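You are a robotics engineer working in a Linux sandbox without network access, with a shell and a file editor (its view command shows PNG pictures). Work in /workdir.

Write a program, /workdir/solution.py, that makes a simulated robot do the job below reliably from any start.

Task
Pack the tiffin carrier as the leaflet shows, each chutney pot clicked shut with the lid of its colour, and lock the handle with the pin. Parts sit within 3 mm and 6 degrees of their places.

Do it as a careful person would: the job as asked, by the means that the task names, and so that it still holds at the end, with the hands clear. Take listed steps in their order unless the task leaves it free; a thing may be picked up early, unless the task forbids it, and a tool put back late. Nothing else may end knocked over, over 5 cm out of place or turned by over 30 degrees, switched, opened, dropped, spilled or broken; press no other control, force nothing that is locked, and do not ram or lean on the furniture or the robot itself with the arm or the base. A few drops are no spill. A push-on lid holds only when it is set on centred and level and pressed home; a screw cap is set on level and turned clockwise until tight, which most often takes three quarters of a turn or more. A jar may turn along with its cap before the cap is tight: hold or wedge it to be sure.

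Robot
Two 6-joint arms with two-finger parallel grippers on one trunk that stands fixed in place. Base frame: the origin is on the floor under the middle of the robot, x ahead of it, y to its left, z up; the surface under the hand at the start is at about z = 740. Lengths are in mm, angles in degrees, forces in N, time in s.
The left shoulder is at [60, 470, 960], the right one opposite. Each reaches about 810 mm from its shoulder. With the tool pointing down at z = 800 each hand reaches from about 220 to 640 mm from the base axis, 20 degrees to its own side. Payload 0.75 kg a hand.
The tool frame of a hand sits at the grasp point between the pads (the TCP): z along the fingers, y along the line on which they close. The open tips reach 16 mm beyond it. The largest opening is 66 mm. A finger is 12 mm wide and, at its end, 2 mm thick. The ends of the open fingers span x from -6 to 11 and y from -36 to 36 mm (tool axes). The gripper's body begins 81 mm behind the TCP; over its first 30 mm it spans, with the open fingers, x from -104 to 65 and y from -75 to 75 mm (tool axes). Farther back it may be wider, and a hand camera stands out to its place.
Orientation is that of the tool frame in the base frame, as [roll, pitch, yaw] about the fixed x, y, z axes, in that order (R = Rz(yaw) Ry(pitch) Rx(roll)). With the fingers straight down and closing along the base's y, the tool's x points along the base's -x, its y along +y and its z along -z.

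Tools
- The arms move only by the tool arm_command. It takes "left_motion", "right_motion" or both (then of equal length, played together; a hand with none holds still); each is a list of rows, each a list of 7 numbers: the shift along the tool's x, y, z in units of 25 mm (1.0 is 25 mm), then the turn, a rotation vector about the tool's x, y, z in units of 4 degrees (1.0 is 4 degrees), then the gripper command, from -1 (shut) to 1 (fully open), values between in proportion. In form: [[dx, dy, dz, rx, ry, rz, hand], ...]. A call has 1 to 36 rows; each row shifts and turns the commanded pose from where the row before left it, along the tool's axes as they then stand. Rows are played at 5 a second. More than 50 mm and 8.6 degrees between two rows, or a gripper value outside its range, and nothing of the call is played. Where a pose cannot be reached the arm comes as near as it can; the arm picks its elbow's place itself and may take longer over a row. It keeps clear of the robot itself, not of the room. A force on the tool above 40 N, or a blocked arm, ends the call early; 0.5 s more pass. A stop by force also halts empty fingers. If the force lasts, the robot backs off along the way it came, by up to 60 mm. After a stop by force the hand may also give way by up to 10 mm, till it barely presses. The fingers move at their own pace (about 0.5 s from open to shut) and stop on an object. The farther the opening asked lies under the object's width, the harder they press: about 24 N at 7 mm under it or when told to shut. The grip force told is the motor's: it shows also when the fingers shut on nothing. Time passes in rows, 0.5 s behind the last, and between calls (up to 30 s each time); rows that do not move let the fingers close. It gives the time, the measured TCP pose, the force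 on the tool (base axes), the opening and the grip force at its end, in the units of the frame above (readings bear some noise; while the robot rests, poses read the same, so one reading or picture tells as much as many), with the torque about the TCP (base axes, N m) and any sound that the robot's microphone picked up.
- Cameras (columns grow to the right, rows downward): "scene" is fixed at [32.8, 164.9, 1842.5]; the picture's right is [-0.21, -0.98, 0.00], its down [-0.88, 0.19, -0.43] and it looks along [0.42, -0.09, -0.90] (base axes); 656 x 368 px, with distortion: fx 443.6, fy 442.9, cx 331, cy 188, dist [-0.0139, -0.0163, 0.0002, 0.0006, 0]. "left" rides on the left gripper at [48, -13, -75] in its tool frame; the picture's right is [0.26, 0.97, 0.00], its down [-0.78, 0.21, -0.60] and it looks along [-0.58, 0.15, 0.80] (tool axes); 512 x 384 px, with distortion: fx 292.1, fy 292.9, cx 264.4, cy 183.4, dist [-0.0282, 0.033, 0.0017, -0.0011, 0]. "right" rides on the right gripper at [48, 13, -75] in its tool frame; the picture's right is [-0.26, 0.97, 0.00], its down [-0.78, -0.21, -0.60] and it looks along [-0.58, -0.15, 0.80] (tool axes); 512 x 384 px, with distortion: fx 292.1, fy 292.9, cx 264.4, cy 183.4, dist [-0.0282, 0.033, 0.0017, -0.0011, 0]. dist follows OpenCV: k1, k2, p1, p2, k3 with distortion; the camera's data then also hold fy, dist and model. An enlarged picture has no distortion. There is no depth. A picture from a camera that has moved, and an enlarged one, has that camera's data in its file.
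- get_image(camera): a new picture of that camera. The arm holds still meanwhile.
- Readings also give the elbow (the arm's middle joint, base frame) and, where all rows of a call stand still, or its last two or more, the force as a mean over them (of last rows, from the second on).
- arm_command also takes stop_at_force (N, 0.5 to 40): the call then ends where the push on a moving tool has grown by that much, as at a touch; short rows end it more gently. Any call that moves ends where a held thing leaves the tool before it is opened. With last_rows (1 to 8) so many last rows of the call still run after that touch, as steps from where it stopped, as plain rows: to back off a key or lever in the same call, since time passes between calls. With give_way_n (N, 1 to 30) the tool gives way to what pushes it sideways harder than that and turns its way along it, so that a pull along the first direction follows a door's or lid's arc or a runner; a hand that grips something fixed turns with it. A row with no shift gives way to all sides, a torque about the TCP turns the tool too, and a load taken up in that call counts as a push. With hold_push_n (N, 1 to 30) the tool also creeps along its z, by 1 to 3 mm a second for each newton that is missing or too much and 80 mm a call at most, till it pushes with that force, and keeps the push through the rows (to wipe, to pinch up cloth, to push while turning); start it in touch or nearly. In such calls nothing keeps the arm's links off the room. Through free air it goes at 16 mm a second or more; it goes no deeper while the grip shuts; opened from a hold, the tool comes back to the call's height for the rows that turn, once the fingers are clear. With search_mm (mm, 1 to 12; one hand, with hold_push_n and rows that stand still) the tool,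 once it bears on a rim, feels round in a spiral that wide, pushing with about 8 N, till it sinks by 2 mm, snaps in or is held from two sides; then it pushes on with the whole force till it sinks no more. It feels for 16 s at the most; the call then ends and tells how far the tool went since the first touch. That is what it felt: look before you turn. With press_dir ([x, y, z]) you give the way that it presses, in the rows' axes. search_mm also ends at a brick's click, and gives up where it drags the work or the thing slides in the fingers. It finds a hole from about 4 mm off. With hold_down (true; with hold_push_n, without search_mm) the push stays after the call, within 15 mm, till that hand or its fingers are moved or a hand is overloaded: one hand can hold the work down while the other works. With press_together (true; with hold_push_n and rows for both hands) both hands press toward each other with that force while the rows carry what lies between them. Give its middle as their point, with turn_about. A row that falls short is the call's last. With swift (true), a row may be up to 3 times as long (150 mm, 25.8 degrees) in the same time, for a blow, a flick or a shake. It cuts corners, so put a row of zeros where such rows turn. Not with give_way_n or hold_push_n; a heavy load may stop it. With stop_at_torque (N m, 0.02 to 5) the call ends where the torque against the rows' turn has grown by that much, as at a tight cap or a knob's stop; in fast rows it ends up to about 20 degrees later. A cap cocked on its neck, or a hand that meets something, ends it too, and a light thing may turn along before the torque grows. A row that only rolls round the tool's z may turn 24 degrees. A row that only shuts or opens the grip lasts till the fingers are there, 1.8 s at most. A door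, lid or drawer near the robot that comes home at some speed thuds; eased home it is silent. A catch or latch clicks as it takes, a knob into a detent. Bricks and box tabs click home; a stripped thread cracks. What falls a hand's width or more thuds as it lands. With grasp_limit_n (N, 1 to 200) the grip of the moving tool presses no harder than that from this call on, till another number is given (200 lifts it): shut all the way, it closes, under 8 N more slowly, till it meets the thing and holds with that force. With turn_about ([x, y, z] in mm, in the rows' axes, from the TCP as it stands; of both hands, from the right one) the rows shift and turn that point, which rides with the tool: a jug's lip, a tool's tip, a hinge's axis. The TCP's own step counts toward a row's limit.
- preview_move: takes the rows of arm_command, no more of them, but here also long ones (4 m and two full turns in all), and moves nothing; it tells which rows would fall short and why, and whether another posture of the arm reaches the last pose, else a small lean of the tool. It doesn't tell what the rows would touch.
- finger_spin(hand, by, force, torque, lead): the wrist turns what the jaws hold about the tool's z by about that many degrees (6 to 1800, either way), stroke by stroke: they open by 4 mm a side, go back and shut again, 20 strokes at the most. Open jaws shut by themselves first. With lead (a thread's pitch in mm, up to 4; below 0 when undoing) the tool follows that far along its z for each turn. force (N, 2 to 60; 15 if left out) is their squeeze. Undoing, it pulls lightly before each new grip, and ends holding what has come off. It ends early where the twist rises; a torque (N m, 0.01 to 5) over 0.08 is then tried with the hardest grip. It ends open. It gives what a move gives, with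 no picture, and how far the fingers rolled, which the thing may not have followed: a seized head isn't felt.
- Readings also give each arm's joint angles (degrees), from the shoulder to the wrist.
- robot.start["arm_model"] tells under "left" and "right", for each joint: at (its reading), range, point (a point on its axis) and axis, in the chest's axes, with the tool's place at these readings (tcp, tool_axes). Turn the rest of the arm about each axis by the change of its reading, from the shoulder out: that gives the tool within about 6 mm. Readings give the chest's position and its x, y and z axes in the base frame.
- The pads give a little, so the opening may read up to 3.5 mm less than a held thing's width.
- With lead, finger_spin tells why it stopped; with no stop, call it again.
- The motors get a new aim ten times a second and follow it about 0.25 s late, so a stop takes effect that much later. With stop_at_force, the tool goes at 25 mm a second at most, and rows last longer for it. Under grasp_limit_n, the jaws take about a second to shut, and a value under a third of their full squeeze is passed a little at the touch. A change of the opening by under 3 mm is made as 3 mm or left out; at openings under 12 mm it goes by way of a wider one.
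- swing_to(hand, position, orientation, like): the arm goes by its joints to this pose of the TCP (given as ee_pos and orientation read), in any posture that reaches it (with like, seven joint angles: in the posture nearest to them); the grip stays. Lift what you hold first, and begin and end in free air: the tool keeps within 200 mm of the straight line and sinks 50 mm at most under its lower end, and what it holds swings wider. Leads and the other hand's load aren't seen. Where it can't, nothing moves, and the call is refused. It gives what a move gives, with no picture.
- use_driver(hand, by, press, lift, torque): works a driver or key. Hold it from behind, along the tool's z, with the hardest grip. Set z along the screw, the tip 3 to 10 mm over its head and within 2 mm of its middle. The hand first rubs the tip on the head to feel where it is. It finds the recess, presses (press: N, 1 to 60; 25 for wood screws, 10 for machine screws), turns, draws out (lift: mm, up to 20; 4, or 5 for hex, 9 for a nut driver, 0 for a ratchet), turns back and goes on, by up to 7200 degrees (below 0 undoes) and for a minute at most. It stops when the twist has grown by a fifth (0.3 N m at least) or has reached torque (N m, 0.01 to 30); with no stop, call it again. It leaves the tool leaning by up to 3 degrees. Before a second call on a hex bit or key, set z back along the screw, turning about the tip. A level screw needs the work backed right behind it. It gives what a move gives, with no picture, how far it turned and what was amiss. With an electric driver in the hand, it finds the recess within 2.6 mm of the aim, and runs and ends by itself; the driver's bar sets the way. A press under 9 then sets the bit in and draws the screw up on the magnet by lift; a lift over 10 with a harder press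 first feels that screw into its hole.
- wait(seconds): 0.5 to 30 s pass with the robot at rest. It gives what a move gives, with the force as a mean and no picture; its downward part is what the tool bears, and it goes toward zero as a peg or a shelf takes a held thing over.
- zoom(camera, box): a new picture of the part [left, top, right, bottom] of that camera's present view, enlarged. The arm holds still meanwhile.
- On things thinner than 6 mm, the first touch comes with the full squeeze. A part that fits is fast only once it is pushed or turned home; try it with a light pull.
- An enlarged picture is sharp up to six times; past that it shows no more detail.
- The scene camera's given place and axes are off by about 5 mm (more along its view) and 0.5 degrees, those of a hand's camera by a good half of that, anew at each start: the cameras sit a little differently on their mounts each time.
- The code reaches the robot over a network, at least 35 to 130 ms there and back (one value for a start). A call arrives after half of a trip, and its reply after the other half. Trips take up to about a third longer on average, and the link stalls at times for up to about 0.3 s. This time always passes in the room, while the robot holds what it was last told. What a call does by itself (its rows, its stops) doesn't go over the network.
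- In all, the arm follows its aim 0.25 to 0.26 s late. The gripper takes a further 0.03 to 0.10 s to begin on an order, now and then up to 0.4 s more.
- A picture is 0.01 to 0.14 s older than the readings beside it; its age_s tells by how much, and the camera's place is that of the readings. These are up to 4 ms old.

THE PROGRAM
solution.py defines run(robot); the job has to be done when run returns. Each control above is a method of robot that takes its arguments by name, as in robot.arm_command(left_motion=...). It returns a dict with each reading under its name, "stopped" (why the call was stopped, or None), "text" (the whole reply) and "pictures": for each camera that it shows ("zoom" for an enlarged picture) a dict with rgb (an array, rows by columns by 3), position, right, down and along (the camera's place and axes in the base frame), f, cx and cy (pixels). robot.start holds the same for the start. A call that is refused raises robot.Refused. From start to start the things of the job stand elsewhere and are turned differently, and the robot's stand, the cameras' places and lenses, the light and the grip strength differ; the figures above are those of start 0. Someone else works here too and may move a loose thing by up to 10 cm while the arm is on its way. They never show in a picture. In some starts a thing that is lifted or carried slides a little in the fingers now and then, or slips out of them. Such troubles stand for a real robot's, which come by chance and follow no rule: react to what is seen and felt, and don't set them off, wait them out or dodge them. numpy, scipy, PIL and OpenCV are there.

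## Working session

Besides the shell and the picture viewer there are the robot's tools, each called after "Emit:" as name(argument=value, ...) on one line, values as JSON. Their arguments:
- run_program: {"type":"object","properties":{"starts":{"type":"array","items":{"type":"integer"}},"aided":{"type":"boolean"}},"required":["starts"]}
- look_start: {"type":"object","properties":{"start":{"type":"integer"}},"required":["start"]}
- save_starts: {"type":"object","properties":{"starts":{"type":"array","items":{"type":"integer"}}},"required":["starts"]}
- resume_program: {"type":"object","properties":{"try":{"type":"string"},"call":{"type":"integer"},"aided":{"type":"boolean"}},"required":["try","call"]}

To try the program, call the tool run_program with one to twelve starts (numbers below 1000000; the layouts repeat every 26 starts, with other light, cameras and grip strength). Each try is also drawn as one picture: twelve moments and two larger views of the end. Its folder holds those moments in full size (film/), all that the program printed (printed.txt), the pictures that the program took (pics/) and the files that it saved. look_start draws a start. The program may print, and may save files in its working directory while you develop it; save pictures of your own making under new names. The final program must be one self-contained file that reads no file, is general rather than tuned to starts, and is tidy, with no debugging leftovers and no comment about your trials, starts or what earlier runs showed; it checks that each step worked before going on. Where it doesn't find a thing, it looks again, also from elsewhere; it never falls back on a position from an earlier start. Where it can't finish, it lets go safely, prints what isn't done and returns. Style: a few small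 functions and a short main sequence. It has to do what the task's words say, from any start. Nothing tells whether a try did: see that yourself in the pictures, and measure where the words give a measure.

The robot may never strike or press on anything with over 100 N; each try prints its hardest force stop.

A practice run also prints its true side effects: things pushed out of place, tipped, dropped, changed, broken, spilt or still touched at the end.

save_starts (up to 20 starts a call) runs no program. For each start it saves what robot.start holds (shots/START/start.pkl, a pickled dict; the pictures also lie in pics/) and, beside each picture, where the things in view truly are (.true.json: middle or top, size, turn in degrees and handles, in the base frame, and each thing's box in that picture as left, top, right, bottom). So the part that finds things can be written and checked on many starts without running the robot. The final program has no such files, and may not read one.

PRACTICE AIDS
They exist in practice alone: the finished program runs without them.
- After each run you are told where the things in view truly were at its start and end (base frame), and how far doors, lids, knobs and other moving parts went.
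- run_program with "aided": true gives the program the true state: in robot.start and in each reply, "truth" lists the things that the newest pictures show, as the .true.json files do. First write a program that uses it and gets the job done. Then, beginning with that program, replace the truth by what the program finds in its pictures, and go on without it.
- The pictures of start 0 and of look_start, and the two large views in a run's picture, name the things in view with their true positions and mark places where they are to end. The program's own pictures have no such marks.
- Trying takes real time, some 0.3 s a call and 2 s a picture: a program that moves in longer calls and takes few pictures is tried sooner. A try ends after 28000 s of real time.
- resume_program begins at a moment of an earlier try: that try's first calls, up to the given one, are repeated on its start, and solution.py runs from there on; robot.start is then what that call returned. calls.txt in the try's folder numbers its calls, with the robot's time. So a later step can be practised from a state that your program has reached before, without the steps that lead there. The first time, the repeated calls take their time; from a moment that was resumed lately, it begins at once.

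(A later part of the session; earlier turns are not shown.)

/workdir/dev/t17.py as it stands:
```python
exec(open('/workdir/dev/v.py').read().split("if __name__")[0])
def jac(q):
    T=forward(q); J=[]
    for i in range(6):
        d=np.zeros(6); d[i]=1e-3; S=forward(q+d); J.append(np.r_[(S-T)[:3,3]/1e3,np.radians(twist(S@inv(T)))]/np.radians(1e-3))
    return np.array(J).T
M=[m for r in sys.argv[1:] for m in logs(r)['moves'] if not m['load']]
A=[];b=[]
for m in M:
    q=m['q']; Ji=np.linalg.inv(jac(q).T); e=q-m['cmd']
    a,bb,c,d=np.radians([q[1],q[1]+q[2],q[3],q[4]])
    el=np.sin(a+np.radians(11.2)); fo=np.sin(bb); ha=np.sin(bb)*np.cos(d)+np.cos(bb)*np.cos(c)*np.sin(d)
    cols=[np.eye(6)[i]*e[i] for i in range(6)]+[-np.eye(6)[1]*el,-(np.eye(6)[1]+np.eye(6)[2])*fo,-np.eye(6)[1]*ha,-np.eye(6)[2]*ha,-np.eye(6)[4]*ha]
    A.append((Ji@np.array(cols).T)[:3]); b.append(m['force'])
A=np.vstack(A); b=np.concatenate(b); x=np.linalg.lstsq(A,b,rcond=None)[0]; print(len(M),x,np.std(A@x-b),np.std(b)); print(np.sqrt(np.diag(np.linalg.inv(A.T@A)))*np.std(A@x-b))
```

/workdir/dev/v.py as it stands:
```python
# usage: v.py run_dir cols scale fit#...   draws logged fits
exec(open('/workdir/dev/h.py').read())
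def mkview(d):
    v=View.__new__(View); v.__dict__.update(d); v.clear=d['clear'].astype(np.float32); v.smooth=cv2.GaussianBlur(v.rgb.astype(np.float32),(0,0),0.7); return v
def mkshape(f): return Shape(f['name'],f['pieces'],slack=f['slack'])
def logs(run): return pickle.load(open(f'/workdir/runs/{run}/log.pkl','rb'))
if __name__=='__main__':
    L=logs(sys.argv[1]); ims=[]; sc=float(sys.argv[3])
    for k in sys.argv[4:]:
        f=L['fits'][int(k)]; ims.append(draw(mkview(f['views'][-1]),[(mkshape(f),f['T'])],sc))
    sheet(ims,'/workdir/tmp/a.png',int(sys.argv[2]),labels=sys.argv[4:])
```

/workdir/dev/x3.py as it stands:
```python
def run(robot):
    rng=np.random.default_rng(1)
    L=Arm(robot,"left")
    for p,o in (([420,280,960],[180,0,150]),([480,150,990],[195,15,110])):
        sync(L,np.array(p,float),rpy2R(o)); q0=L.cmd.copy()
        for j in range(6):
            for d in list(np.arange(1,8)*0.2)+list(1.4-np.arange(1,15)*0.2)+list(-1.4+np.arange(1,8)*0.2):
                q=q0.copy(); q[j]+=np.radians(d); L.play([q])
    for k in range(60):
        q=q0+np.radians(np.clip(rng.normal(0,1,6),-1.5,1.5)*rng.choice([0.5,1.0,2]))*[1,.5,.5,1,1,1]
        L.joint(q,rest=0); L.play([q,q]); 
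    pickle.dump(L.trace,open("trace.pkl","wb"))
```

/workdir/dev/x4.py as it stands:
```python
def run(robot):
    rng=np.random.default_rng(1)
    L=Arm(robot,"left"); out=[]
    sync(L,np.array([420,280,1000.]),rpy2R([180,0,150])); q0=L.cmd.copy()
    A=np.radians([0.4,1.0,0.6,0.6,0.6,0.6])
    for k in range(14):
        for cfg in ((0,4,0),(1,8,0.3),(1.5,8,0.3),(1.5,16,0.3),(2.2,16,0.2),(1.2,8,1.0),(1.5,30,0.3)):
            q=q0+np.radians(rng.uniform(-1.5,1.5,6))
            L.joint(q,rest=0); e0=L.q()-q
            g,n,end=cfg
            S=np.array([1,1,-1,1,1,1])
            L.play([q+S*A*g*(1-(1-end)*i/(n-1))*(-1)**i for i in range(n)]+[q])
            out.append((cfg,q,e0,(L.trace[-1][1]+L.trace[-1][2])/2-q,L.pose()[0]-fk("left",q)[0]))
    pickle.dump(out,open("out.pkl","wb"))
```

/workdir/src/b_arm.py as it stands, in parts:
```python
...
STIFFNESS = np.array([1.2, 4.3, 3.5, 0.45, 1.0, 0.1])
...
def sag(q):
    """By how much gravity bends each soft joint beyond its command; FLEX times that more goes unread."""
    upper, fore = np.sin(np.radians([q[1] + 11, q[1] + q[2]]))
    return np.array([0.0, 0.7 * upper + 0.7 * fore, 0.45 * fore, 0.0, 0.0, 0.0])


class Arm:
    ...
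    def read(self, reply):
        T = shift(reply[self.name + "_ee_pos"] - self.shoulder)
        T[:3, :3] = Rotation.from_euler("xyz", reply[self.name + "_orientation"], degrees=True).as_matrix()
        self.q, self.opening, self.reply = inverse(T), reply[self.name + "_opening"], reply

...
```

Emit:
run_program(starts=[1,2,5], aided=true)

```text
start 1: the program ran to its end; ended at 389 s after 149 calls; force stops 0; side effects: tf roll0 is still touched; picture: runs/016_start1/film.png
truly, at the start (base frame, mm): tiffin carrier middle [511.0, 193.0, 827.0], turned -91.0 degrees; ribbed tin middle [360.0, 360.0, 764.0], turned -90.0 degrees; three well tin middle [321.0, 533.0, 764.0], turned -87.0 degrees; quartered tin middle [502.0, 552.0, 764.0], turned 45.0 degrees; cheela roll middle [468.0, -18.0, 753.0], turned 96.0 degrees; cheela roll middle [478.0, -97.0, 761.0], turned 22.0 degrees; cheela roll middle [316.0, -201.0, 761.0], turned -162.0 degrees; laddoo middle [393.0, -281.0, 756.0], turned 45.0 degrees; laddoo middle [410.0, -210.0, 764.0], turned -90.0 degrees; laddoo middle [505.0, -210.0, 764.0], turned -90.0 degrees; laddoo middle [406.0, 20.0, 756.0], turned -180.0 degrees; green chutney pot middle [305.0, 29.0, 753.0], turned 36.0 degrees; red chutney pot middle [579.0, -97.0, 753.0], turned 2.0 degrees; green chutney pot middle [388.0, -33.0, 753.0], turned -89.0 degrees; tiffin lid middle [511.0, 349.0, 749.0], turned -87.0 degrees; carrying handle middle [371.0, 154.0, 786.0], turned -101.0 degrees
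truly, at the end (base frame, mm): tiffin carrier middle [511.0, 192.0, 827.0], turned -91.0 degrees; ribbed tin middle [512.0, 191.0, 770.0], turned -91.0 degrees; three well tin middle [321.0, 533.0, 764.0], turned -87.0 degrees; quartered tin middle [502.0, 552.0, 764.0], turned 45.0 degrees; cheela roll middle [480.0, 194.0, 807.0], turned 87.0 degrees; cheela roll middle [478.0, -97.0, 761.0], turned 22.0 degrees; cheela roll middle [316.0, -201.0, 761.0], turned -162.0 degrees; laddoo middle [406.0, 20.0, 756.0], turned -180.0 degrees; green chutney pot middle [305.0, 29.0, 753.0], turned 36.0 degrees; green chutney pot middle [388.0, -33.0, 753.0], turned -89.0 degrees; tiffin lid middle [511.0, 349.0, 749.0], turned -87.0 degrees; carrying handle middle [371.0, 154.0, 786.0], turned -101.0 degrees; tiffin pin middle [323.0, 163.0, 763.0], turned -11.0 degrees; green pot lid middle [546.0, -9.0, 745.0], turned -111.0 degrees; red pot lid middle [473.0, 61.0, 745.0], turned 131.0 degrees; green pot lid middle [544.0, 69.0, 745.0], turned 176.0 degrees
calls 149 real 314 cpu 43

start 2: the program ran to its end; ended at 902 s after 319 calls; force stops 0; side effects: tf tin1 is still touched; picture: runs/016_start2/film.png
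truly, at the start (base frame, mm): tiffin carrier middle [487.0, 76.0, 827.0], turned -93.0 degrees; ribbed tin middle [360.0, 260.0, 764.0], turned -90.0 degrees; three well tin middle [376.0, 463.0, 764.0], turned -88.0 degrees; quartered tin middle [555.0, 456.0, 764.0], turned -172.0 degrees; cheela roll middle [274.0, -194.0, 753.0], turned -97.0 degrees; cheela roll middle [400.0, -271.0, 761.0], turned -94.0 degrees; cheela roll middle [426.0, -362.0, 758.0], turned -52.0 degrees; laddoo middle [335.0, -310.0, 764.0], turned -90.0 degrees; laddoo middle [684.0, -335.0, 756.0], turned -80.0 degrees; laddoo middle [505.0, -310.0, 764.0], turned -90.0 degrees; laddoo middle [547.0, -123.0, 756.0], turned -140.0 degrees; green chutney pot middle [373.0, -76.0, 753.0], turned 161.0 degrees; red chutney pot middle [550.0, -39.0, 753.0], turned -104.0 degrees; green chutney pot middle [305.0, -64.0, 753.0], turned -65.0 degrees; tiffin lid middle [516.0, 273.0, 749.0], turned -94.0 degrees; carrying handle middle [350.0, 63.0, 786.0], turned -97.0 degrees
truly, at the end (base frame, mm): tiffin carrier middle [488.0, 76.0, 827.0], turned -93.0 degrees; ribbed tin middle [489.0, 75.0, 770.0], turned -93.0 degrees; three well tin middle [487.0, 75.0, 952.0], turned -93.0 degrees; quartered tin middle [555.0, 456.0, 764.0], turned -172.0 degrees; cheela roll middle [456.0, 76.0, 763.0], turned 85.0 degrees; cheela roll middle [489.0, 78.0, 763.0], turned 87.0 degrees; laddoo middle [335.0, -310.0, 764.0], turned -90.0 degrees; laddoo middle [684.0, -335.0, 756.0], turned -80.0 degrees; laddoo middle [505.0, -310.0, 764.0], turned -90.0 degrees; green chutney pot middle [373.0, -76.0, 753.0], turned 161.0 degrees; green chutney pot middle [305.0, -64.0, 753.0], turned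 -65.0 degrees; tiffin lid middle [516.0, 273.0, 749.0], turned -94.0 degrees; carrying handle middle [350.0, 63.0, 786.0], turned -97.0 degrees; tiffin pin middle [301.0, 68.0, 763.0], turned -7.0 degrees; green pot lid middle [635.0, -217.0, 745.0], turned 177.0 degrees; red pot lid middle [451.0, -134.0, 745.0], turned -86.0 degrees
calls 319 real 694 cpu 53

start 5: the program ran to its end; ended at 317 s after 116 calls; force stops 0; side effects: none; picture: runs/016_start5/film.png
truly, at the start (base frame, mm): tiffin carrier middle [507.0, 126.0, 827.0], turned -95.0 degrees; ribbed tin middle [362.0, 327.0, 764.0], turned 0.0 degrees; three well tin middle [361.0, 506.0, 764.0], turned 115.0 degrees; quartered tin middle [617.0, 501.0, 764.0], turned -151.0 degrees; cheela roll middle [508.0, -5.0, 753.0], turned 136.0 degrees; cheela roll middle [394.0, -155.0, 761.0], turned -145.0 degrees; cheela roll middle [492.0, -100.0, 757.0], turned 139.0 degrees; laddoo middle [688.0, -167.0, 756.0], turned -34.0 degrees; laddoo middle [556.0, -345.0, 756.0], turned 48.0 degrees; laddoo middle [577.0, -258.0, 756.0], turned 180.0 degrees; laddoo middle [512.0, -176.0, 764.0], turned -90.0 degrees; green chutney pot middle [411.0, -23.0, 753.0], turned 80.0 degrees; red chutney pot middle [597.0, -170.0, 753.0], turned 149.0 degrees; green chutney pot middle [340.0, -83.0, 753.0], turned -98.0 degrees; tiffin lid middle [518.0, 302.0, 749.0], turned -90.0 degrees; carrying handle middle [361.0, 105.0, 786.0], turned -104.0 degrees
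truly, at the end (base frame, mm): tiffin carrier middle [506.0, 126.0, 827.0], turned -94.0 degrees; ribbed tin middle [507.0, 126.0, 770.0], turned -94.0 degrees; three well tin middle [361.0, 506.0, 764.0], turned 115.0 degrees; quartered tin middle [617.0, 501.0, 764.0], turned -151.0 degrees; cheela roll middle [508.0, -5.0, 753.0], turned 136.0 degrees; cheela roll middle [394.0, -155.0, 761.0], turned -145.0 degrees; cheela roll middle [492.0, -100.0, 757.0], turned 139.0 degrees; laddoo middle [688.0, -167.0, 756.0], turned -34.0 degrees; laddoo middle [577.0, -258.0, 756.0], turned 180.0 degrees; laddoo middle [512.0, -176.0, 764.0], turned -90.0 degrees; green chutney pot middle [411.0, -23.0, 753.0], turned 80.0 degrees; red chutney pot middle [597.0, -170.0, 753.0], turned 149.0 degrees; green chutney pot middle [340.0, -83.0, 753.0], turned -98.0 degrees; tiffin lid middle [518.0, 302.0, 749.0], turned -90.0 degrees; carrying handle middle [361.0, 105.0, 786.0], turned -104.0 degrees; tiffin pin middle [313.0, 116.0, 763.0], turned -14.0 degrees
calls 116 real 268 cpu 38
```

```bash
cd /workdir; for s in 1 2 5; do echo == $s; sed 's/  */ /g' runs/016_start$s/notes.txt | cut -c1-210; done
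```

```text
== 1
[69] checkpoint survey t 130.80
[69] PLAN ribbed tin left 0.05 l0 t0 d0 [364.4 356.1 739.7] -> [512.9 187.7 746.3]
[73] fit#0 ribbed tin 0.05 [1.4 1. 0.4] [0. 0. 0.4]
[73] TROUBLE the ribbed tin is not where it was
[73] PLAN ribbed tin left 0.05 l0 t0 d0 [333.3 357.2 743.5] -> [512.9 187.7 746.3]
[77] fit#1 ribbed tin 0.82 [-0.6 0.1 0.3] [ 0. 0. -0.6]
[80] fit#2 ribbed tin 0.81 [-0. 0.8 0.9] [0. 0. 1.5]
[82] jaws 0.00 -> 2.40 F 33.10 miss [0.6 0.1 0. ] [ 0.6 0. -0.1]
[84] fit#3 ribbed tin hand 0.56 [ 0.6 -0.8 1. ] [-0.8 -1.1 0.1]
[88] fit#4 ribbed tin hand 0.81 [-0.1 -0.4 0.7] [-0.6 0.8 0.1]
[88] fit#5 carrier 1.00 [-0.3 -0.4 0. ] [ 0. 0. -0.1]
[92] fit#6 ribbed tin hand 1.00 [-0.2 -0.2 0.2] [-0.2 0. 0.2]
[92] fit#7 carrier 1.00 [-0.1 -0.1 0. ] [0. 0. 0.]
[96] lower True calls 4 [ 1.2 -0.2 1.2]
[97] jaws 12.00 -> 12.60 F 0.10 miss [-1.2 0.2 -4.2] [-1.1 0.2 -4.2]
[101] jaws 66.00 -> 65.70 F 0.00 miss [-0.5 -0.1 -1.5] [-0.1 -0.5 -1.7]
[102] fit#8 ribbed tin 0.83 [ 1.6 -0.8 3. ] [0.1 0. 0.8]
[102] DONE ribbed tin [-0.8 -1.6 3. ] [0.1 0. 0.8] 0.83 [('tiffin c', [511.0, 192.0, 827.0], -91.0), ('ribbed t', [512.0, 191.0, 770.0], -91.0)]
[103] checkpoint ribbed tin t 249.70
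[103] PLAN cheela roll left 0.15 l-20 t-8 d1 [468.3 -21.4 753.1] -> [308. 400. 752.6]
[108] fit#9 cheela roll 1.00 [-0.6 -0.6 -0.2] [-0. -0.6 0.1]
[115] fit#10 cheela roll 1.00 [ 0.1 0.1 -0.1] [-0. -0. -0.1]
[117] jaws 0.00 -> 20.40 F 9.90 miss [-0.9 0.5 -4.7] [-0.9 0.4 -4.6]
[119] fit#11 cheela roll hand 1.00 [-0.6 -1.3 0.1] [ 0.9 2.1 -0.5]
[123] fit#12 cheela roll hand 0.97 [-0. -0.5 -0.1] [ 0.5 0.2 -0.2]
[127] jaws 29.00 -> 29.40 F 0.10 miss [-0.5 -0. -0.6] [-0.6 0. -0.6]
[130] jaws 66.00 -> 66.00 F 0.10 miss [-0.1 -0.2 -1.5] [-0.2 -0.2 -1.6]
[131] fit#13 cheela roll 1.00 [0.1 0.9 0.7] [-0. 0.1 -0.3]
[131] PLAN cheela roll left 0.80 l-8 t0 d14 [308.8 400.9 753.9] -> [480.5 188.4 763. ]
[135] fit#14 cheela roll 1.00 [-0.3 0.3 0.6] [-0. -0.2 -0.1]
[138] fit#15 cheela roll 1.00 [-0.2 -0.2 0.3] [ 0. -0.3 -0.1]
[140] jaws 0.00 -> 20.40 F 9.70 miss [-0.4 -0.3 0.4] [-0.3 -0.3 0.2]
[142] fit#16 cheela roll hand 1.00 [-0.7 0.5 1.4] [-0.1 -2.4 -0. ]
[146] fit#17 cheela roll hand 1.00 [-0. 0.2 0.1] [-0.2 -0.2 -0. ]
[146] fit#18 stack 0.72 [ 1.9 -1. 0.6] [ 0. 0. -1.6]
[149] fit#19 cheela roll hand 1.00 [-0. 0.1 0.1] [-0.1 -0.4 -0. ]
[149] fit#20 stack 0.00 [-1.2 -0.4 -0.1] [0. 0. 0.9]
[149] TROUBLE the carrier is not in sight
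== 2
[69] checkpoint survey t 127.30
[69] PLAN ribbed tin left 0.05 l0 t0 d0 [358.3 262.3 740.2] -> [485.9 77.5 746.2]
[73] fit#0 ribbed tin 0.73 [-0.9 -0.8 2.4] [ 0. 0. -1.5]
[76] fit#1 ribbed tin 0.89 [0.2 1.1 1.6] [0. 0. 1.8]
[78] jaws 0.00 -> 2.30 F 26.20 miss [0.1 0.4 1. ] [0.2 0.5 1. ]
[80] fit#2 ribbed tin hand 1.00 [-0.6 -1.5 1.7] [-0.2 1.1 -1.1]
[85] fit#3 ribbed tin hand 0.86 [-0.1 -0.2 -0.4] [ 0.2 -0.1 -0.1]
[85] fit#4 carrier 1.00 [ 0.1 -0.2 -0. ] [ 0. 0. -0.1]
[89] fit#5 ribbed tin hand 0.86 [ 0. -0.1 -0.3] [ 0. -0. 0.1]
[89] fit#6 carrier 0.94 [ 0.2 -0. -0. ] [ 0. 0. -0.2]
[94] lower True calls 5 [ 0.4 -0.3 2. ]
[95] jaws 12.00 -> 12.50 F 0.10 miss [-0.4 0.3 -5. ] [-0.5 0.6 -5.1]
[99] jaws 66.00 -> 65.90 F 0.00 miss [-0.8 0.7 -2.2] [-0.7 0.7 -2.2]
[100] fit#7 ribbed tin 0.59 [ 1.1 -0.6 2.3] [-1.4 0.9 -0.5]
[100] DONE ribbed tin [-0.5 -1.1 2.3] [-1.4 0.9 -0.5] 0.59 [('tiffin c', [488.0, 76.0, 827.0], -93.0), ('ribbed t', [488.0, 75.0, 770.0], -93.0)]
[101] checkpoint ribbed tin t 242.60
[101] PLAN cheela roll right 0.12 l0 t8 d1 [ 273.5 -192.7 753.7] -> [410. -8. 752.6]
[106] fit#8 cheela roll 0.99 [ 0.8 0.9 -0.7] [0. 0.4 0.1]
[109] fit#9 cheela roll 1.00 [0.2 0.2 0.2] [0. 0.6 0.1]
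[111] jaws 0.00 -> 22.20 F 8.00 miss [0.6 0.3 0.2] [0.7 0.1 0. ]
[113] fit#10 cheela roll hand 0.96 [-0.4 0.3 0.5] [ 0.2 -1.1 0.4]
[117] fit#11 cheela roll hand 0.97 [ 0. -0. -0.2] [0.1 0.3 0. ]
[121] jaws 29.00 -> 28.90 F 0.10 miss [-0.5 -0.5 -1.6] [-0.3 -0.4 -1.7]
[124] jaws 66.00 -> 65.50 F 0.00 miss [-0.6 -0.4 2.5] [-0.1 -0.4 2.4]
[125] fit#12 cheela roll 0.95 [ 0.1 0.5 -0.6] [0. 1.1 0.2]
[125] PLAN cheela roll left 0.85 l8 t0 d14 [410.4 -7.1 753.7] -> [454.3 78.8 762.8]
[132] fit#13 cheela roll 0.98 [ 0.9 -0.5 -0.1] [ 0. 0.8 -0.2]
[140] fit#14 cheela roll 0.97 [ 0.1 0.2 -0.4] [-0. 0.7 0.2]
[142] jaws 0.00 -> 20.70 F 0.90 miss [-1.7 1.1 -4.7] [-1.8 1.2 -4.7]
[144] fit#15 cheela roll hand 0.94 [-0.4 0.4 -0.5] [-0.4 1.6 -0.3]
[149] fit#16 cheela roll hand 0.96 [-0.1 0.2 -0.3] [-0.2 0.7 -0.2]
[149] fit#17 stack 0.92 [ 0.8 -0.5 1.5] [ 0. 0. -0.3]
[153] fit#18 cheela roll hand 0.94 [-0.4 0.1 0.1] [-0.3 0.9 -0.2]
[153] fit#19 stack 0.50 [-0.1 0.1 -0.2] [ 0. 0. -1.7]
[161] jaws 29.00 -> 29.20 F 0.10 miss [-0.5 2.1 -3.9] [-1. 1.6 -4.7]
[165] jaws 66.00 -> 65.90 F 0.10 miss [-0.4 2.1 -3.4] [-0.2 2. -2. ]
[166] fit#20 stack 0.83 [-0.5 -0.2 0.7] [0. 0. 1.8]
[166] fit#21 cheela roll 0.98 [ 0.5 -0.6 -0.9] [-0.2 0.1 -2.2]
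[166] DONE cheela roll [ 0.6 0.5 -0.9] [-0.2 0.1 -2.2] 0.98 [('tiffin c', [488.0, 76.0, 827.0], -93.0), ('ribbed t', [488.0, 76.0, 770.0], -93.0), ('cheela r', [456.0, 76.0, 763.0], 85.0)]
[167] checkpoint cheela roll t 444.00
[167] PLAN cheela roll right 0.09 l0 t8 d1 [ 400. -269.1 762.2] -> [410. -8. 752.6]
[172] fit#22 cheela roll 1.00 [ 0.2 0.6 -0.7] [0. 0.3 0.1]
[177] fit#23 cheela roll 1.00 [ 0.1 0.3 -0.3] [-0. 0.6 0. ]
[179] jaws 0.00 -> 23.00 F 2.00 miss [ 0.2 -0.9 0.1] [ 0.1 -1. 0. ]
[181] fit#24 cheela roll hand 0.98 [-0.5 -0.1 0.7] [-0. -0.5 0.1]
[185] fit#25 cheela roll hand 0.98 [-0.1 -0.1 0.3] [-0. -0.4 -0. ]
[190] jaws 29.00 -> 28.90 F 0.00 miss [-0.3 0.4 1.7] [-0.3 -0.3 1.7]
[193] jaws 66.00 -> 65.90 F 0.10 miss [1.6 0.5 5.9] [1.7 0.7 4.8]
[194] fit#26 cheela roll 0.97 [-0.6 -1.1 1.3] [-0. 0.4 -0. ]
[194] PLAN cheela roll left 0.92 l-8 t0 d14 [409.7 -8.8 752.1] -> [518.4 75. 764.8]
[200] fit#27 cheela roll 0.94 [-0.5 -0.1 0.7] [ 0. -0.3 -0.2]
[208] fit#28 cheela roll 1.00 [-0. -0.4 0.4] [ 0. -0.3 -0.1]
[210] jaws 0.00 -> 23.80 F 1.60 miss [ 0.3 -0.2 -3. ] [ 0.2 -0.1 -3. ]
[212] fit#29 cheela roll hand 0.99 [-0.3 0.7 1.1] [-0.4 -1.2 0.1]
[219] fit#30 cheela roll hand 0.96 [0.1 0.1 0.2] [-0. -0.5 -0.2]
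[219] fit#31 stack 0.69 [-1. 0.2 3.8] [ 0. 0. -0.1]
[224] fit#32 cheela roll hand 1.00 [ 0.4 -0.1 -0.1] [-0.1 -0.5 0.2]
[224] fit#33 stack 0.58 [ 3.2 0.3 -2.4] [0. 0. 0.]
[230] jaws 29.00 -> 28.90 F 0.10 miss [-0.5 0.6 0.3] [-0.6 0.5 0.3]
[234] jaws 66.00 -> 65.90 F 0.00 miss [ 0.9 -0.1 6.1] [ 2.2 -1. 6.6]
[235] fit#34 stack 0.57 [-0.6 -0.8 -0.2] [0. 0. 0.1]
[235] fit#35 cheela roll 1.00 [ 0.7 0.3 -1.5] [-0.1 0.4 -0. ]
[235] DONE cheela roll [ 0.3 -0.7 -1.5] [-0.1 0.4 -0. ] 1.00 [('tiffin c', [488.0, 76.0, 827.0], -93.0), ('ribbed t', [489.0, 75.0, 770.0], -93.0), ('cheela r', [457.0, 76.0, 763.0], 85.0), ('cheela r', [523.0,
[236] checkpoint cheela roll t 658.50
[236] PLAN cheela roll right 0.20 l-20 t0 d1 [ 426.3 -360.4 758.9] -> [410. -8. 752.6]
[241] fit#36 cheela roll 0.99 [ 0.2 0.5 -0.1] [0. 0.2 0. ]
[246] fit#37 cheela roll 0.98 [-0.1 0.1 -0.1] [-0. 1. -0.1]
[248] jaws 0.00 -> 23.00 F 4.60 miss [-0.6 -1. -0.2] [-0.1 -0.1 -0.6]
[250] fit#38 cheela roll hand 0.97 [ 0.3 -0.4 0.8] [-0.3 1.3 0.3]
[255] fit#39 cheela roll hand 1.00 [-0.4 -0.1 1. ] [-0.2 0.4 0.2]
[259] jaws 29.00 -> 28.50 F 0.10 miss [ 0.4 -0.1 -0.8] [ 0.8 -0.1 -1. ]
[262] jaws 66.00 -> 65.90 F 0.00 miss [-0.3 1. 4.5] [0.9 0.7 4. ]
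[263] fit#40 cheela roll 1.00 [-1.2 -0.3 -0.3] [0. 1.3 0.4]
[263] PLAN cheela roll left 0.60 l0 t18 d12 [407.9 -8.3 753.3] -> [488. 76.3 766. ]
[269] fit#41 cheela roll 0.96 [ 2.1 -0.8 -1.2] [-0. 0.1 0.7]
[277] fit#42 cheela roll 0.97 [ 0. -0. -0.4] [-0. -0. -0.3]
[279] jaws 0.00 -> 21.80 F 2.00 miss [ 0.3 -2.1 0.8] [ 0.6 -1.6 1.4]
[281] fit#43 cheela roll hand 0.96 [0.6 0.4 0.3] [-0.2 -1.5 0. ]
[285] fit#44 cheela roll hand 0.87 [0.2 0.1 0.1] [-0.1 -0.6 -0. ]
[285] fit#45 stack 0.60 [-2.5 3.1 1.5] [ 0. 0. -1.8]
[289] fit#46 cheela roll hand 0.84 [-0.7 -0. 0.1] [-0.2 0.7 -0.1]
[289] fit#47 stack 0.44 [-0.7 -2.1 -0.1] [0. 0. 1.8]
[295] jaws 29.00 -> 29.60 F 0.10 miss [ 0.1 -0.3 0.9] [-0.1 -0.1 0.7]
[299] jaws 66.00 -> 65.90 F 0.00 miss [-1.1 -0.1 -0.6] [-0.9 -0.2 1.6]
[300] fit#48 stack 0.56 [ 1.9 -0.4 -1.6] [ 0. 0. -0.1]
[300] fit#49 cheela roll 0.98 [ 2.1 2. -1.5] [ 0.4 0.8 -0.2]
[300] DONE cheela roll [-2.1 2. -1.5] [ 0.4 0.8 -0.2] 0.98 [('tiffin c', [488.0, 76.0, 827.0], -93.0), ('ribbed t', [489.0, 75.0, 770.0], -93.0), ('cheela r', [456.0, 76.0, 763.0], 85.0), ('cheela r', [523.0, 7
[301] checkpoint cheela roll t 853.20
[301] PLAN three-well tin left 0.06 l0 t0 d0 [373. 463.8 739.8] -> [486.8 76.9 789.2]
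[305] fit#50 three-well tin 0.87 [-0.8 -0. 3.4] [ 0. 0. -1.]
[310] fit#51 three-well tin 0.84 [0.7 0.6 0.1] [0. 0. 0.8]
[312] jaws 0.00 -> 2.30 F 25.80 miss [-1.1 -0.8 -0.6] [-1.2 -0.9 -0.6]
[314] fit#52 three-well tin hand 0.87 [-0. 0.3 1.3] [ 0.5 -1. 0.3]
[319] fit#53 three-well tin hand 0.83 [-0.7 0.4 0.7] [-0.3 -0. -0.7]
[319] fit#54 stack 0.23 [-2.4 -3.6 0.2] [0. 0. 0.2]
[319] TROUBLE the carrier is not in sight
== 5
[69] checkpoint survey t 130.80
[69] PLAN ribbed tin left 0.05 l0 t0 d0 [357.9 326.6 739.7] -> [502.4 127.4 746.2]
[73] fit#0 ribbed tin 0.75 [-0.8 -0.4 2.9] [ 0. 0. -1.3]
[76] fit#1 ribbed tin 0.96 [-0.1 -0.4 1.4] [0. 0. 1.4]
[78] jaws 0.00 -> 2.50 F 33.00 miss [ 1.7 -0.5 0.3] [ 1.4 -0.4 0.2]
[80] fit#2 ribbed tin hand 1.00 [ 1.1 -0.1 0.9] [-1.3 -1.9 1. ]
[84] fit#3 ribbed tin hand 0.94 [-0.4 -0.1 0.5] [-0.4 -0.3 0.2]
[84] fit#4 carrier 1.00 [-0. -0.6 0.1] [0. 0. 0.2]
[91] fit#5 ribbed tin hand 0.94 [ 0.1 -0. 0. ] [-0.1 -0.5 0.5]
[91] fit#6 carrier 1.00 [-0.4 -0.4 0.1] [ 0. 0. -0.5]
[100] lower True calls 9 [ 0.9 -0.1 2.1]
[101] jaws 12.00 -> 12.40 F 0.00 miss [-0.9 0.1 -5.1] [-0.6 -0.1 -5. ]
[105] jaws 66.00 -> 65.90 F 0.00 miss [-0.7 0.2 -2.7] [-0.1 -0.6 -1.5]
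[106] fit#7 ribbed tin 0.80 [ 1.3 -0.3 3.1] [-0.2 0.8 1.4]
[106] DONE ribbed tin [-0.1 -1.3 3.1] [-0.2 0.8 1.4] 0.80 [('tiffin c', [506.0, 126.0, 827.0], -94.0), ('ribbed t', [507.0, 126.0, 770.0], -94.0)]
[107] checkpoint ribbed tin t 274.00
[107] PLAN cheela roll right 0.23 l0 t24 d1 [504.4 -4. 754. ] -> [422. 40. 752.6]
[112] fit#8 cheela roll 0.99 [ 0.3 0.2 -1.2] [ 0. -0.2 -0.1]
[116] TROUBLE something is in the right hand's way
```

```bash
cd /workdir && cat > dev/m.py <<'E'
exec(open('/workdir/dev/v.py').read().split("if __name__")[0])
L=logs(sys.argv[1]); a,b=map(int,sys.argv[2:4])
for m in L['moves']:
    if a<=m['n']<=b: print(m['n'],int(m['side']),m['rows'],round(m['dither'],1),m['wish'].round(0),'e',(m['q']-m['cmd']-sag(m['q'])),'b',m['bias'][1:3],'miss',m['miss'].round(1),np.array(m['force']).round(0))
E
export OMP_NUM_THREADS=1; (python3 dev/m.py 016_start1 104 117; python3 dev/m.py 016_start2 126 143;python3 dev/m.py 016_start2 150 162; python3 dev/m.py 016_start5 108 117) | sed 's/  */ /g;s/\. / /g;s/\.\]/]/g'
```

```text
105 1 48 0.0 [ -47 48 63 -7 51 -139] e [ 0.04 0.23 -0.36 -0.09 0.23 0.09] b [-0.11 -0.09] miss [-0.8 1 -1.2] [ 2 -2 -1]
107 1 15 1.4 [ -47 48 63 -7 51 -139] e [ 0.05 0.22 -0.11 -0.1 0.36 0.26] b [-0.11 -0.09] miss [ 0.3 -0.3 0.3] [ 2 -3 -0]
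109 1 17 1.4 [ -47 52 59 -7 51 -140] e [-0.05 -0.18 0.07 0.09 0.05 -0.12] b [-0.11 -0.09] miss [-0.1 0.9 -3.3] [-4 5 -0]
110 1 16 1.4 [ -48 55 56 -7 50 -140] e [-0.02 -0.24 0.06 0.19 -0.18 -0.37] b [-0.11 -0.09] miss [-1.3 1.3 -4.3] [ 5 -5 0]
111 1 15 1.4 [ -48 55 56 -7 50 -140] e [ 0.03 0.08 -0.52 0.07 0.33 -0.04] b [ 0.1 -0.07] miss [-0.9 0.7 -1.1] [ 0 0 -1]
112 1 15 1.4 [ -48 55 56 -7 50 -140] e [ 0.02 0.13 -0.34 -0.2 0.38 0.04] b [-0.01 0.17] miss [0.8 0.4 0.5] [ 4 -5 1]
113 1 15 1.4 [ -48 55 56 -7 50 -140] e [ 0.01 0.16 0.15 -0.1 0.02 0.12] b [-0.08 0.27] miss [ 1.1 -1.1 3 ] [-2 1 -1]
114 1 15 1.4 [ -48 55 56 -7 50 -140] e [-0.02 0.17 -0.01 -0 0.14 -0.04] b [-0.13 0.03] miss [ 0.3 -0.1 0.6] [-4 4 -1]
116 1 19 1.4 [ -48 59 53 -7 50 -140] e [ 0.02 -0.42 0.22 -0.01 -0.01 -0.11] b [-0.13 0.03] miss [-0.9 0.5 -4.7] [-5 5 1]
126 -1 25 0.0 [-20 -35 120 -0 90 -0] e [ 0.1 -0.36 -0.79 -0.19 0.39 0.18] b [ 0.09 -0.24] miss [-1 0.7 -6.5] [0 0 3]
127 1 29 0.0 [-54 52 52 -1 69 -10] e [ 0.01 -0.09 -0.19 0.01 0.23 0.06] b [-0.1 0.03] miss [-0.8 0.9 -2.8] [ 1 -1 -0]
129 1 15 1.4 [-54 52 52 -1 69 -10] e [-0.05 -0.1 0.58 -0.03 -0.33 0.12] b [-0.1 0.03] miss [ 0.8 -0 1.1] [ 2 -2 -1]
130 1 15 1.4 [-54 52 52 -1 69 -10] e [-0 -0.25 -0.07 -0.08 0.02 0.1 ] b [ 0.02 -0.21] miss [-1.1 1.3 -3.8] [-3 4 -0]
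131 1 15 1.4 [-54 52 52 -1 69 -10] e [ 0.15 -0.02 -0.22 -0.03 0.3 0.2 ] b [ 0.16 -0.05] miss [-1.4 -1.1 0.1] [ 2 -3 0]
133 1 17 1.4 [-54 55 50 -1 68 -9] e [ 0.09 -0.13 -0.16 0.11 0.22 0.09] b [ 0.16 -0.05] miss [-1.4 -0.8 -0.7] [-2 3 -0]
134 1 16 1.4 [-53 57 49 -1 67 -9] e [ 0.12 0.13 -0.11 -0.15 0.08 0.15] b [ 0.16 -0.05] miss [-0.6 -0.9 2.1] [ 1 -2 -1]
135 1 15 1.4 [-53 57 49 -1 67 -9] e [ 0.06 -0.15 0.02 -0.01 -0.13 0.1 ] b [-0.01 0.05] miss [-0.7 0.4 -1.4] [ 1 -1 -1]
136 1 15 1.4 [-53 57 49 -1 67 -9] e [ 0.07 -0.23 -0.01 0.02 0.02 0.09] b [0.08 0 ] miss [-0.3 0 -1.6] [ 1 -1 -1]
137 1 15 1.4 [-53 57 49 -1 67 -9] e [-0.02 -0.08 -0.52 -0.04 0.31 0.13] b [0.17 0.01] miss [ 0.2 1.5 -1.7] [ 0 -2 0]
138 1 15 1.4 [-53 57 49 -1 67 -9] e [ 0.12 0.13 0.01 -0.07 0.29 0.04] b [0.12 0.25] miss [ 0.7 -2.5 4 ] [-4 6 -1]
139 1 15 1.4 [-53 57 49 -1 67 -9] e [-0.05 0.23 -0.1 -0.16 0.36 0.09] b [-0.03 0.09] miss [1.9 0.2 2 ] [ 0 -1 -2]
141 1 19 1.4 [-53 61 46 -1 67 -9] e [ 0.06 -0.27 -0.16 -0.09 0.26 0.06] b [-0.15 0.1 ] miss [-1.7 1.1 -4.7] [-3 6 0]
143 1 6 0.0 [-53 57 45 -1 71 -9] e [ 0.07 0.26 0.12 -0.16 0.14 -0.04] b [-0.15 0.1 ] miss [-0 -0.9 2.3] [-0 1 -2]
150 1 31 1.4 [-41 46 65 -12 62 56] e [ 0.08 -0.19 -0.17 0.18 0.12 -0.12] b [-0.05 -0.14] miss [-2.3 0.5 -3.9] [0 0 1]
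151 1 15 1.4 [-41 46 65 -12 62 56] e [-0.16 0.1 -0.06 -0.02 0.11 0.01] b [-0.05 -0.14] miss [ 0.6 1.8 -0.6] [ 1 -2 -2]
152 1 15 1.4 [-41 46 65 -12 62 56] e [-0.05 0.07 -0.08 0.23 0.4 -0.14] b [-0.08 -0.02] miss [-0.3 -1.1 -0.5] [ 0 0 -0]
154 1 17 1.4 [-41 47 67 -14 60 60] e [ 0.11 -0.12 0.14 0.06 0.01 0.03] b [-0.08 -0.02] miss [-1.7 -1.4 -1.3] [ 2 -1 -1]
155 1 15 1.4 [-41 47 67 -14 60 60] e [ 0.12 -0.19 -0.39 0.16 0.29 -0.03] b [ 0.04 -0.09] miss [-2.5 0.6 -3.8] [ 2 -2 1]
156 1 15 1.4 [-41 47 67 -14 60 60] e [ 0.03 0.06 -0.13 0.29 0.35 -0.07] b [0.13 0.15] miss [ 1 -0.8 2.1] [ 3 -2 -1]
157 1 15 1.4 [-41 47 67 -14 60 60] e [-0 0.13 -0.22 0.3 0.17 -0.18] b [0.01 0.14] miss [-0.2 0.5 1 ] [ 2 -1 -2]
158 1 15 1.4 [-41 47 67 -14 60 60] e [ 0.17 0.19 -0.3 0.06 0.01 0.37] b [-0.07 0.19] miss [-1.4 0.1 0.4] [ 3 -3 -2]
159 1 15 1.4 [-41 47 67 -14 60 60] e [ 0.04 0.09 0.23 0.2 0.15 -0.15] b [-0.14 0.25] miss [ 2.4 -1.5 2 ] [ 4 -3 -2]
160 1 16 1.4 [-41 48 67 -14 59 60] e [ 0.04 -0.06 -0.45 -0.08 0.48 0.01] b [-0.11 0.01] miss [-0.5 2.1 -3.9] [-1 0 -1]
162 1 4 0.0 [-41 46 66 -13 61 59] e [ 0.09 0.21 -0.21 -0.07 0.06 0.03] b [-0.11 0.01] miss [-0.5 1.1 -0.2] [ 4 -3 -1]
108 1 29 0.0 [ 20 -35 120 0 90 0] e [-0.03 -0.39 0.03 0.14 0.18 0.08] b [-0.21 0.14] miss [ 1.7 0.5 -1.1] [-2 -1 -2]
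109 -1 25 0.0 [45 46 67 2 42 90] e [ 0.03 -0.43 0.54 0 0.13 0.07] b [0 0] miss [ 1.8 1.3 -1.1] [-1 -2 -0]
111 -1 15 1.4 [45 46 67 2 42 90] e [-0.08 -0.18 -0.03 0.06 0.15 -0.06] b [0 0] miss [-0.6 0.4 -1.9] [-0 -1 -1]
113 -1 17 1.4 [45 50 64 2 41 90] e [ 0.08 -0.14 -0.08 0.14 0.35 0.21] b [0 0] miss [ 1.1 -0.6 -1.5] [-3 -4 -0]
114 -1 16 1.4 [45 54 61 2 41 90] e [ 0.09 0.06 -0.06 0.07 0.13 0.13] b [0 0] miss [ 1 -0.5 0.5] [-2 -2 -1]
115 -1 15 1.4 [45 54 61 2 41 90] e [-0.06 0.07 -0.12 -0.24 0.48 0.26] b [-0.04 0.03] miss [-0.7 1.9 0.4] [1 0 1]
116 -1 15 1.4 [45 54 61 2 41 90] e [-0.05 0.12 1.11 0.4 -0.68 -0.42] b [-0.05 0.08] miss [3 2 6.5] [ 9 10 -3]
```

```bash
cd /workdir && cat > dev/t18.py <<'E'
exec(open('/workdir/dev/t17.py').read().split("M=[m")[0])
L=logs(sys.argv[1]); a,b=map(int,sys.argv[2:4]); D=[]
for m in L['moves']:
    q=m['q']; tau=jac(q).T@-np.r_[m['force'],m['torque']]; e=m['cmd']+sag(q)-q; d=tau/STIFFNESS-e
    if m['side']==1 and m['n']>69: D.append(np.r_[d,e,tau,q])
    if a<=m['n']<=b: print(m['n'],m['rows'],m['wish'].round(0)[1:3],'e',e[:5],'tau',tau[:5],'d',d[:5])
D=np.array(D); print(D[:,:6].std(0)); print(np.corrcoef(D[:,[0,1,2,4]].T)); print([np.corrcoef(D[:,6+i],D[:,12+i])[0,1].round(2) for i in range(6)])
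E
export OMP_NUM_THREADS=1; (python3 dev/t18.py 016_start2 127 143;python3 dev/t18.py 016_start5 113 117) | sed 's/  */ /g;s/\. / /g;s/\.\]/]/g'; grep -n "" dev/x4.py dev/x3.py | cut -c1-220 | head -40
```

```text
127 29 [52 52] e [-0.01 0.09 0.19 -0.01 -0.23] tau [-0.08 0.18 0.52 -0.01 0.48] d [-0.06 -0.05 -0.04 -0.01 0.71]
129 15 [52 52] e [ 0.05 0.1 -0.58 0.03 0.33] tau [-0.41 0.04 0.69 -0.16 0.65] d [-0.4 -0.09 0.78 -0.39 0.31]
130 15 [52 52] e [ 0 0.25 0.07 0.08 -0.02] tau [ 0.08 -0.62 -1.26 0.04 -0.81] d [ 0.06 -0.39 -0.43 0.02 -0.79]
131 15 [52 52] e [-0.15 0.02 0.22 0.03 -0.3 ] tau [-0.27 0.34 0.8 -0.03 0.52] d [-0.07 0.06 0.01 -0.1 0.82]
133 17 [55 50] e [-0.09 0.13 0.16 -0.11 -0.22] tau [-0.14 -0.67 -0.98 -0.11 -0.61] d [-0.02 -0.28 -0.44 -0.14 -0.39]
134 16 [57 49] e [-0.12 -0.13 0.11 0.15 -0.08] tau [ 0.24 -0.08 0.36 0.12 0.37] d [ 0.31 0.11 -0.01 0.11 0.45]
135 15 [57 49] e [-0.06 0.15 -0.02 0.01 0.13] tau [-0.05 -0.02 0.27 0.05 0.36] d [ 0.02 -0.15 0.1 0.1 0.22]
136 15 [57 49] e [-0.07 0.23 0.01 -0.02 -0.02] tau [-0.28 -0.27 0.13 -0.09 0.28] d [-0.16 -0.3 0.03 -0.19 0.3 ]
137 15 [57 49] e [ 0.02 0.08 0.52 0.04 -0.31] tau [0.39 0.42 0.46 0.11 0.23] d [ 0.3 0.02 -0.39 0.19 0.55]
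138 15 [57 49] e [-0.12 -0.13 -0.01 0.07 -0.29] tau [-0.2 -1.44 -1.98 0.01 -1.19] d [-0.05 -0.2 -0.55 -0.05 -0.9 ]
139 15 [57 49] e [ 0.05 -0.23 0.1 0.16 -0.36] tau [ 0.36 -1.1 -0.49 0.02 -0.05] d [ 0.25 -0.03 -0.24 -0.13 0.31]
141 19 [61 46] e [-0.06 0.27 0.16 0.09 -0.26] tau [-0.62 -1.14 -1.77 -0.11 -1.21] d [-0.46 -0.53 -0.66 -0.34 -0.95]
143 6 [57 45] e [-0.07 -0.26 -0.12 0.16 -0.14] tau [-0.03 -1.22 -0.75 -0.11 -0.15] d [ 0.05 -0.02 -0.09 -0.41 -0.01]
[0.28 0.31 0.59 0.25 1.05 0.32]
[[ 1 0.02 -0.06 0.05]
 [ 0.02 1 0.35 0.84]
 [-0.06 0.35 1 0.65]
 [ 0.05 0.84 0.65 1 ]]
[np.float64(0.01), np.float64(-0.05), np.float64(-0.03), np.float64(0.26), np.float64(0.39), np.float64(0.25)]
113 17 [50 64] e [-0.08 0.14 0.08 -0.14 -0.35] tau [ 0.03 -0.64 -1.35 0.05 -0.72] d [ 0.1 -0.29 -0.47 0.24 -0.37]
114 16 [54 61] e [-0.09 -0.06 0.06 -0.07 -0.13] tau [-0.34 -0.87 -0.99 -0.14 -0.39] d [-0.19 -0.14 -0.34 -0.24 -0.26]
115 15 [54 61] e [ 0.06 -0.07 0.12 0.24 -0.48] tau [ 0.26 0.33 0.19 -0.01 -0.05] d [ 0.16 0.14 -0.06 -0.26 0.43]
116 15 [54 61] e [ 0.05 -0.12 -1.11 -0.4 0.68] tau [-0.29 0.07 2.72 -0.15 1.92] d [-0.29 0.13 1.89 0.08 1.25]
[0.22 0.19 0.43 0.29 0.65 0.25]
[[ 1 -0.23 -0.12 -0.07]
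 [-0.23 1 0.36 0.76]
 [-0.12 0.36 1 0.71]
 [-0.07 0.76 0.71 1 ]]
[np.float64(0.23), np.float64(0.6), np.float64(0.03), np.float64(0.1), np.float64(0.41), np.float64(0.19)]
dev/x4.py:1:def run(robot):
dev/x4.py:2:    rng=np.random.default_rng(1)
dev/x4.py:3:    L=Arm(robot,"left"); out=[]
dev/x4.py:4:    sync(L,np.array([420,280,1000.]),rpy2R([180,0,150])); q0=L.cmd.copy()
dev/x4.py:5:    A=np.radians([0.4,1.0,0.6,0.6,0.6,0.6])
dev/x4.py:6:    for k in range(14):
dev/x4.py:7:        for cfg in ((0,4,0),(1,8,0.3),(1.5,8,0.3),(1.5,16,0.3),(2.2,16,0.2),(1.2,8,1.0),(1.5,30,0.3)):
dev/x4.py:8:            q=q0+np.radians(rng.uniform(-1.5,1.5,6))
dev/x4.py:9:            L.joint(q,rest=0); e0=L.q()-q
dev/x4.py:10:            g,n,end=cfg
dev/x4.py:11:            S=np.array([1,1,-1,1,1,1])
dev/x4.py:12:            L.play([q+S*A*g*(1-(1-end)*i/(n-1))*(-1)**i for i in range(n)]+[q])
dev/x4.py:13:            out.append((cfg,q,e0,(L.trace[-1][1]+L.trace[-1][2])/2-q,L.pose()[0]-fk("left",q)[0]))
dev/x4.py:14:    pickle.dump(out,open("out.pkl","wb"))
dev/x3.py:1:def run(robot):
dev/x3.py:2:    rng=np.random.default_rng(1)
dev/x3.py:3:    L=Arm(robot,"left")
dev/x3.py:4:    for p,o in (([420,280,960],[180,0,150]),([480,150,990],[195,15,110])):
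dev/x3.py:5:        sync(L,np.array(p,float),rpy2R(o)); q0=L.cmd.copy()
dev/x3.py:6:        for j in range(6):
dev/x3.py:7:            for d in list(np.arange(1,8)*0.2)+list(1.4-np.arange(1,15)*0.2)+list(-1.4+np.arange(1,8)*0.2):
dev/x3.py:8:                q=q0.copy(); q[j]+=np.radians(d); L.play([q])
dev/x3.py:9:    for k in range(60):
dev/x3.py:10:        q=q0+np.radians(np.clip(rng.normal(0,1,6),-1.5,1.5)*rng.choice([0.5,1.0,2]))*[1,.5,.5,1,1,1]
dev/x3.py:11:        L.joint(q,rest=0); L.play([q,q]); 
dev/x3.py:12:    pickle.dump(L.trace,open("trace.pkl","wb"))
```

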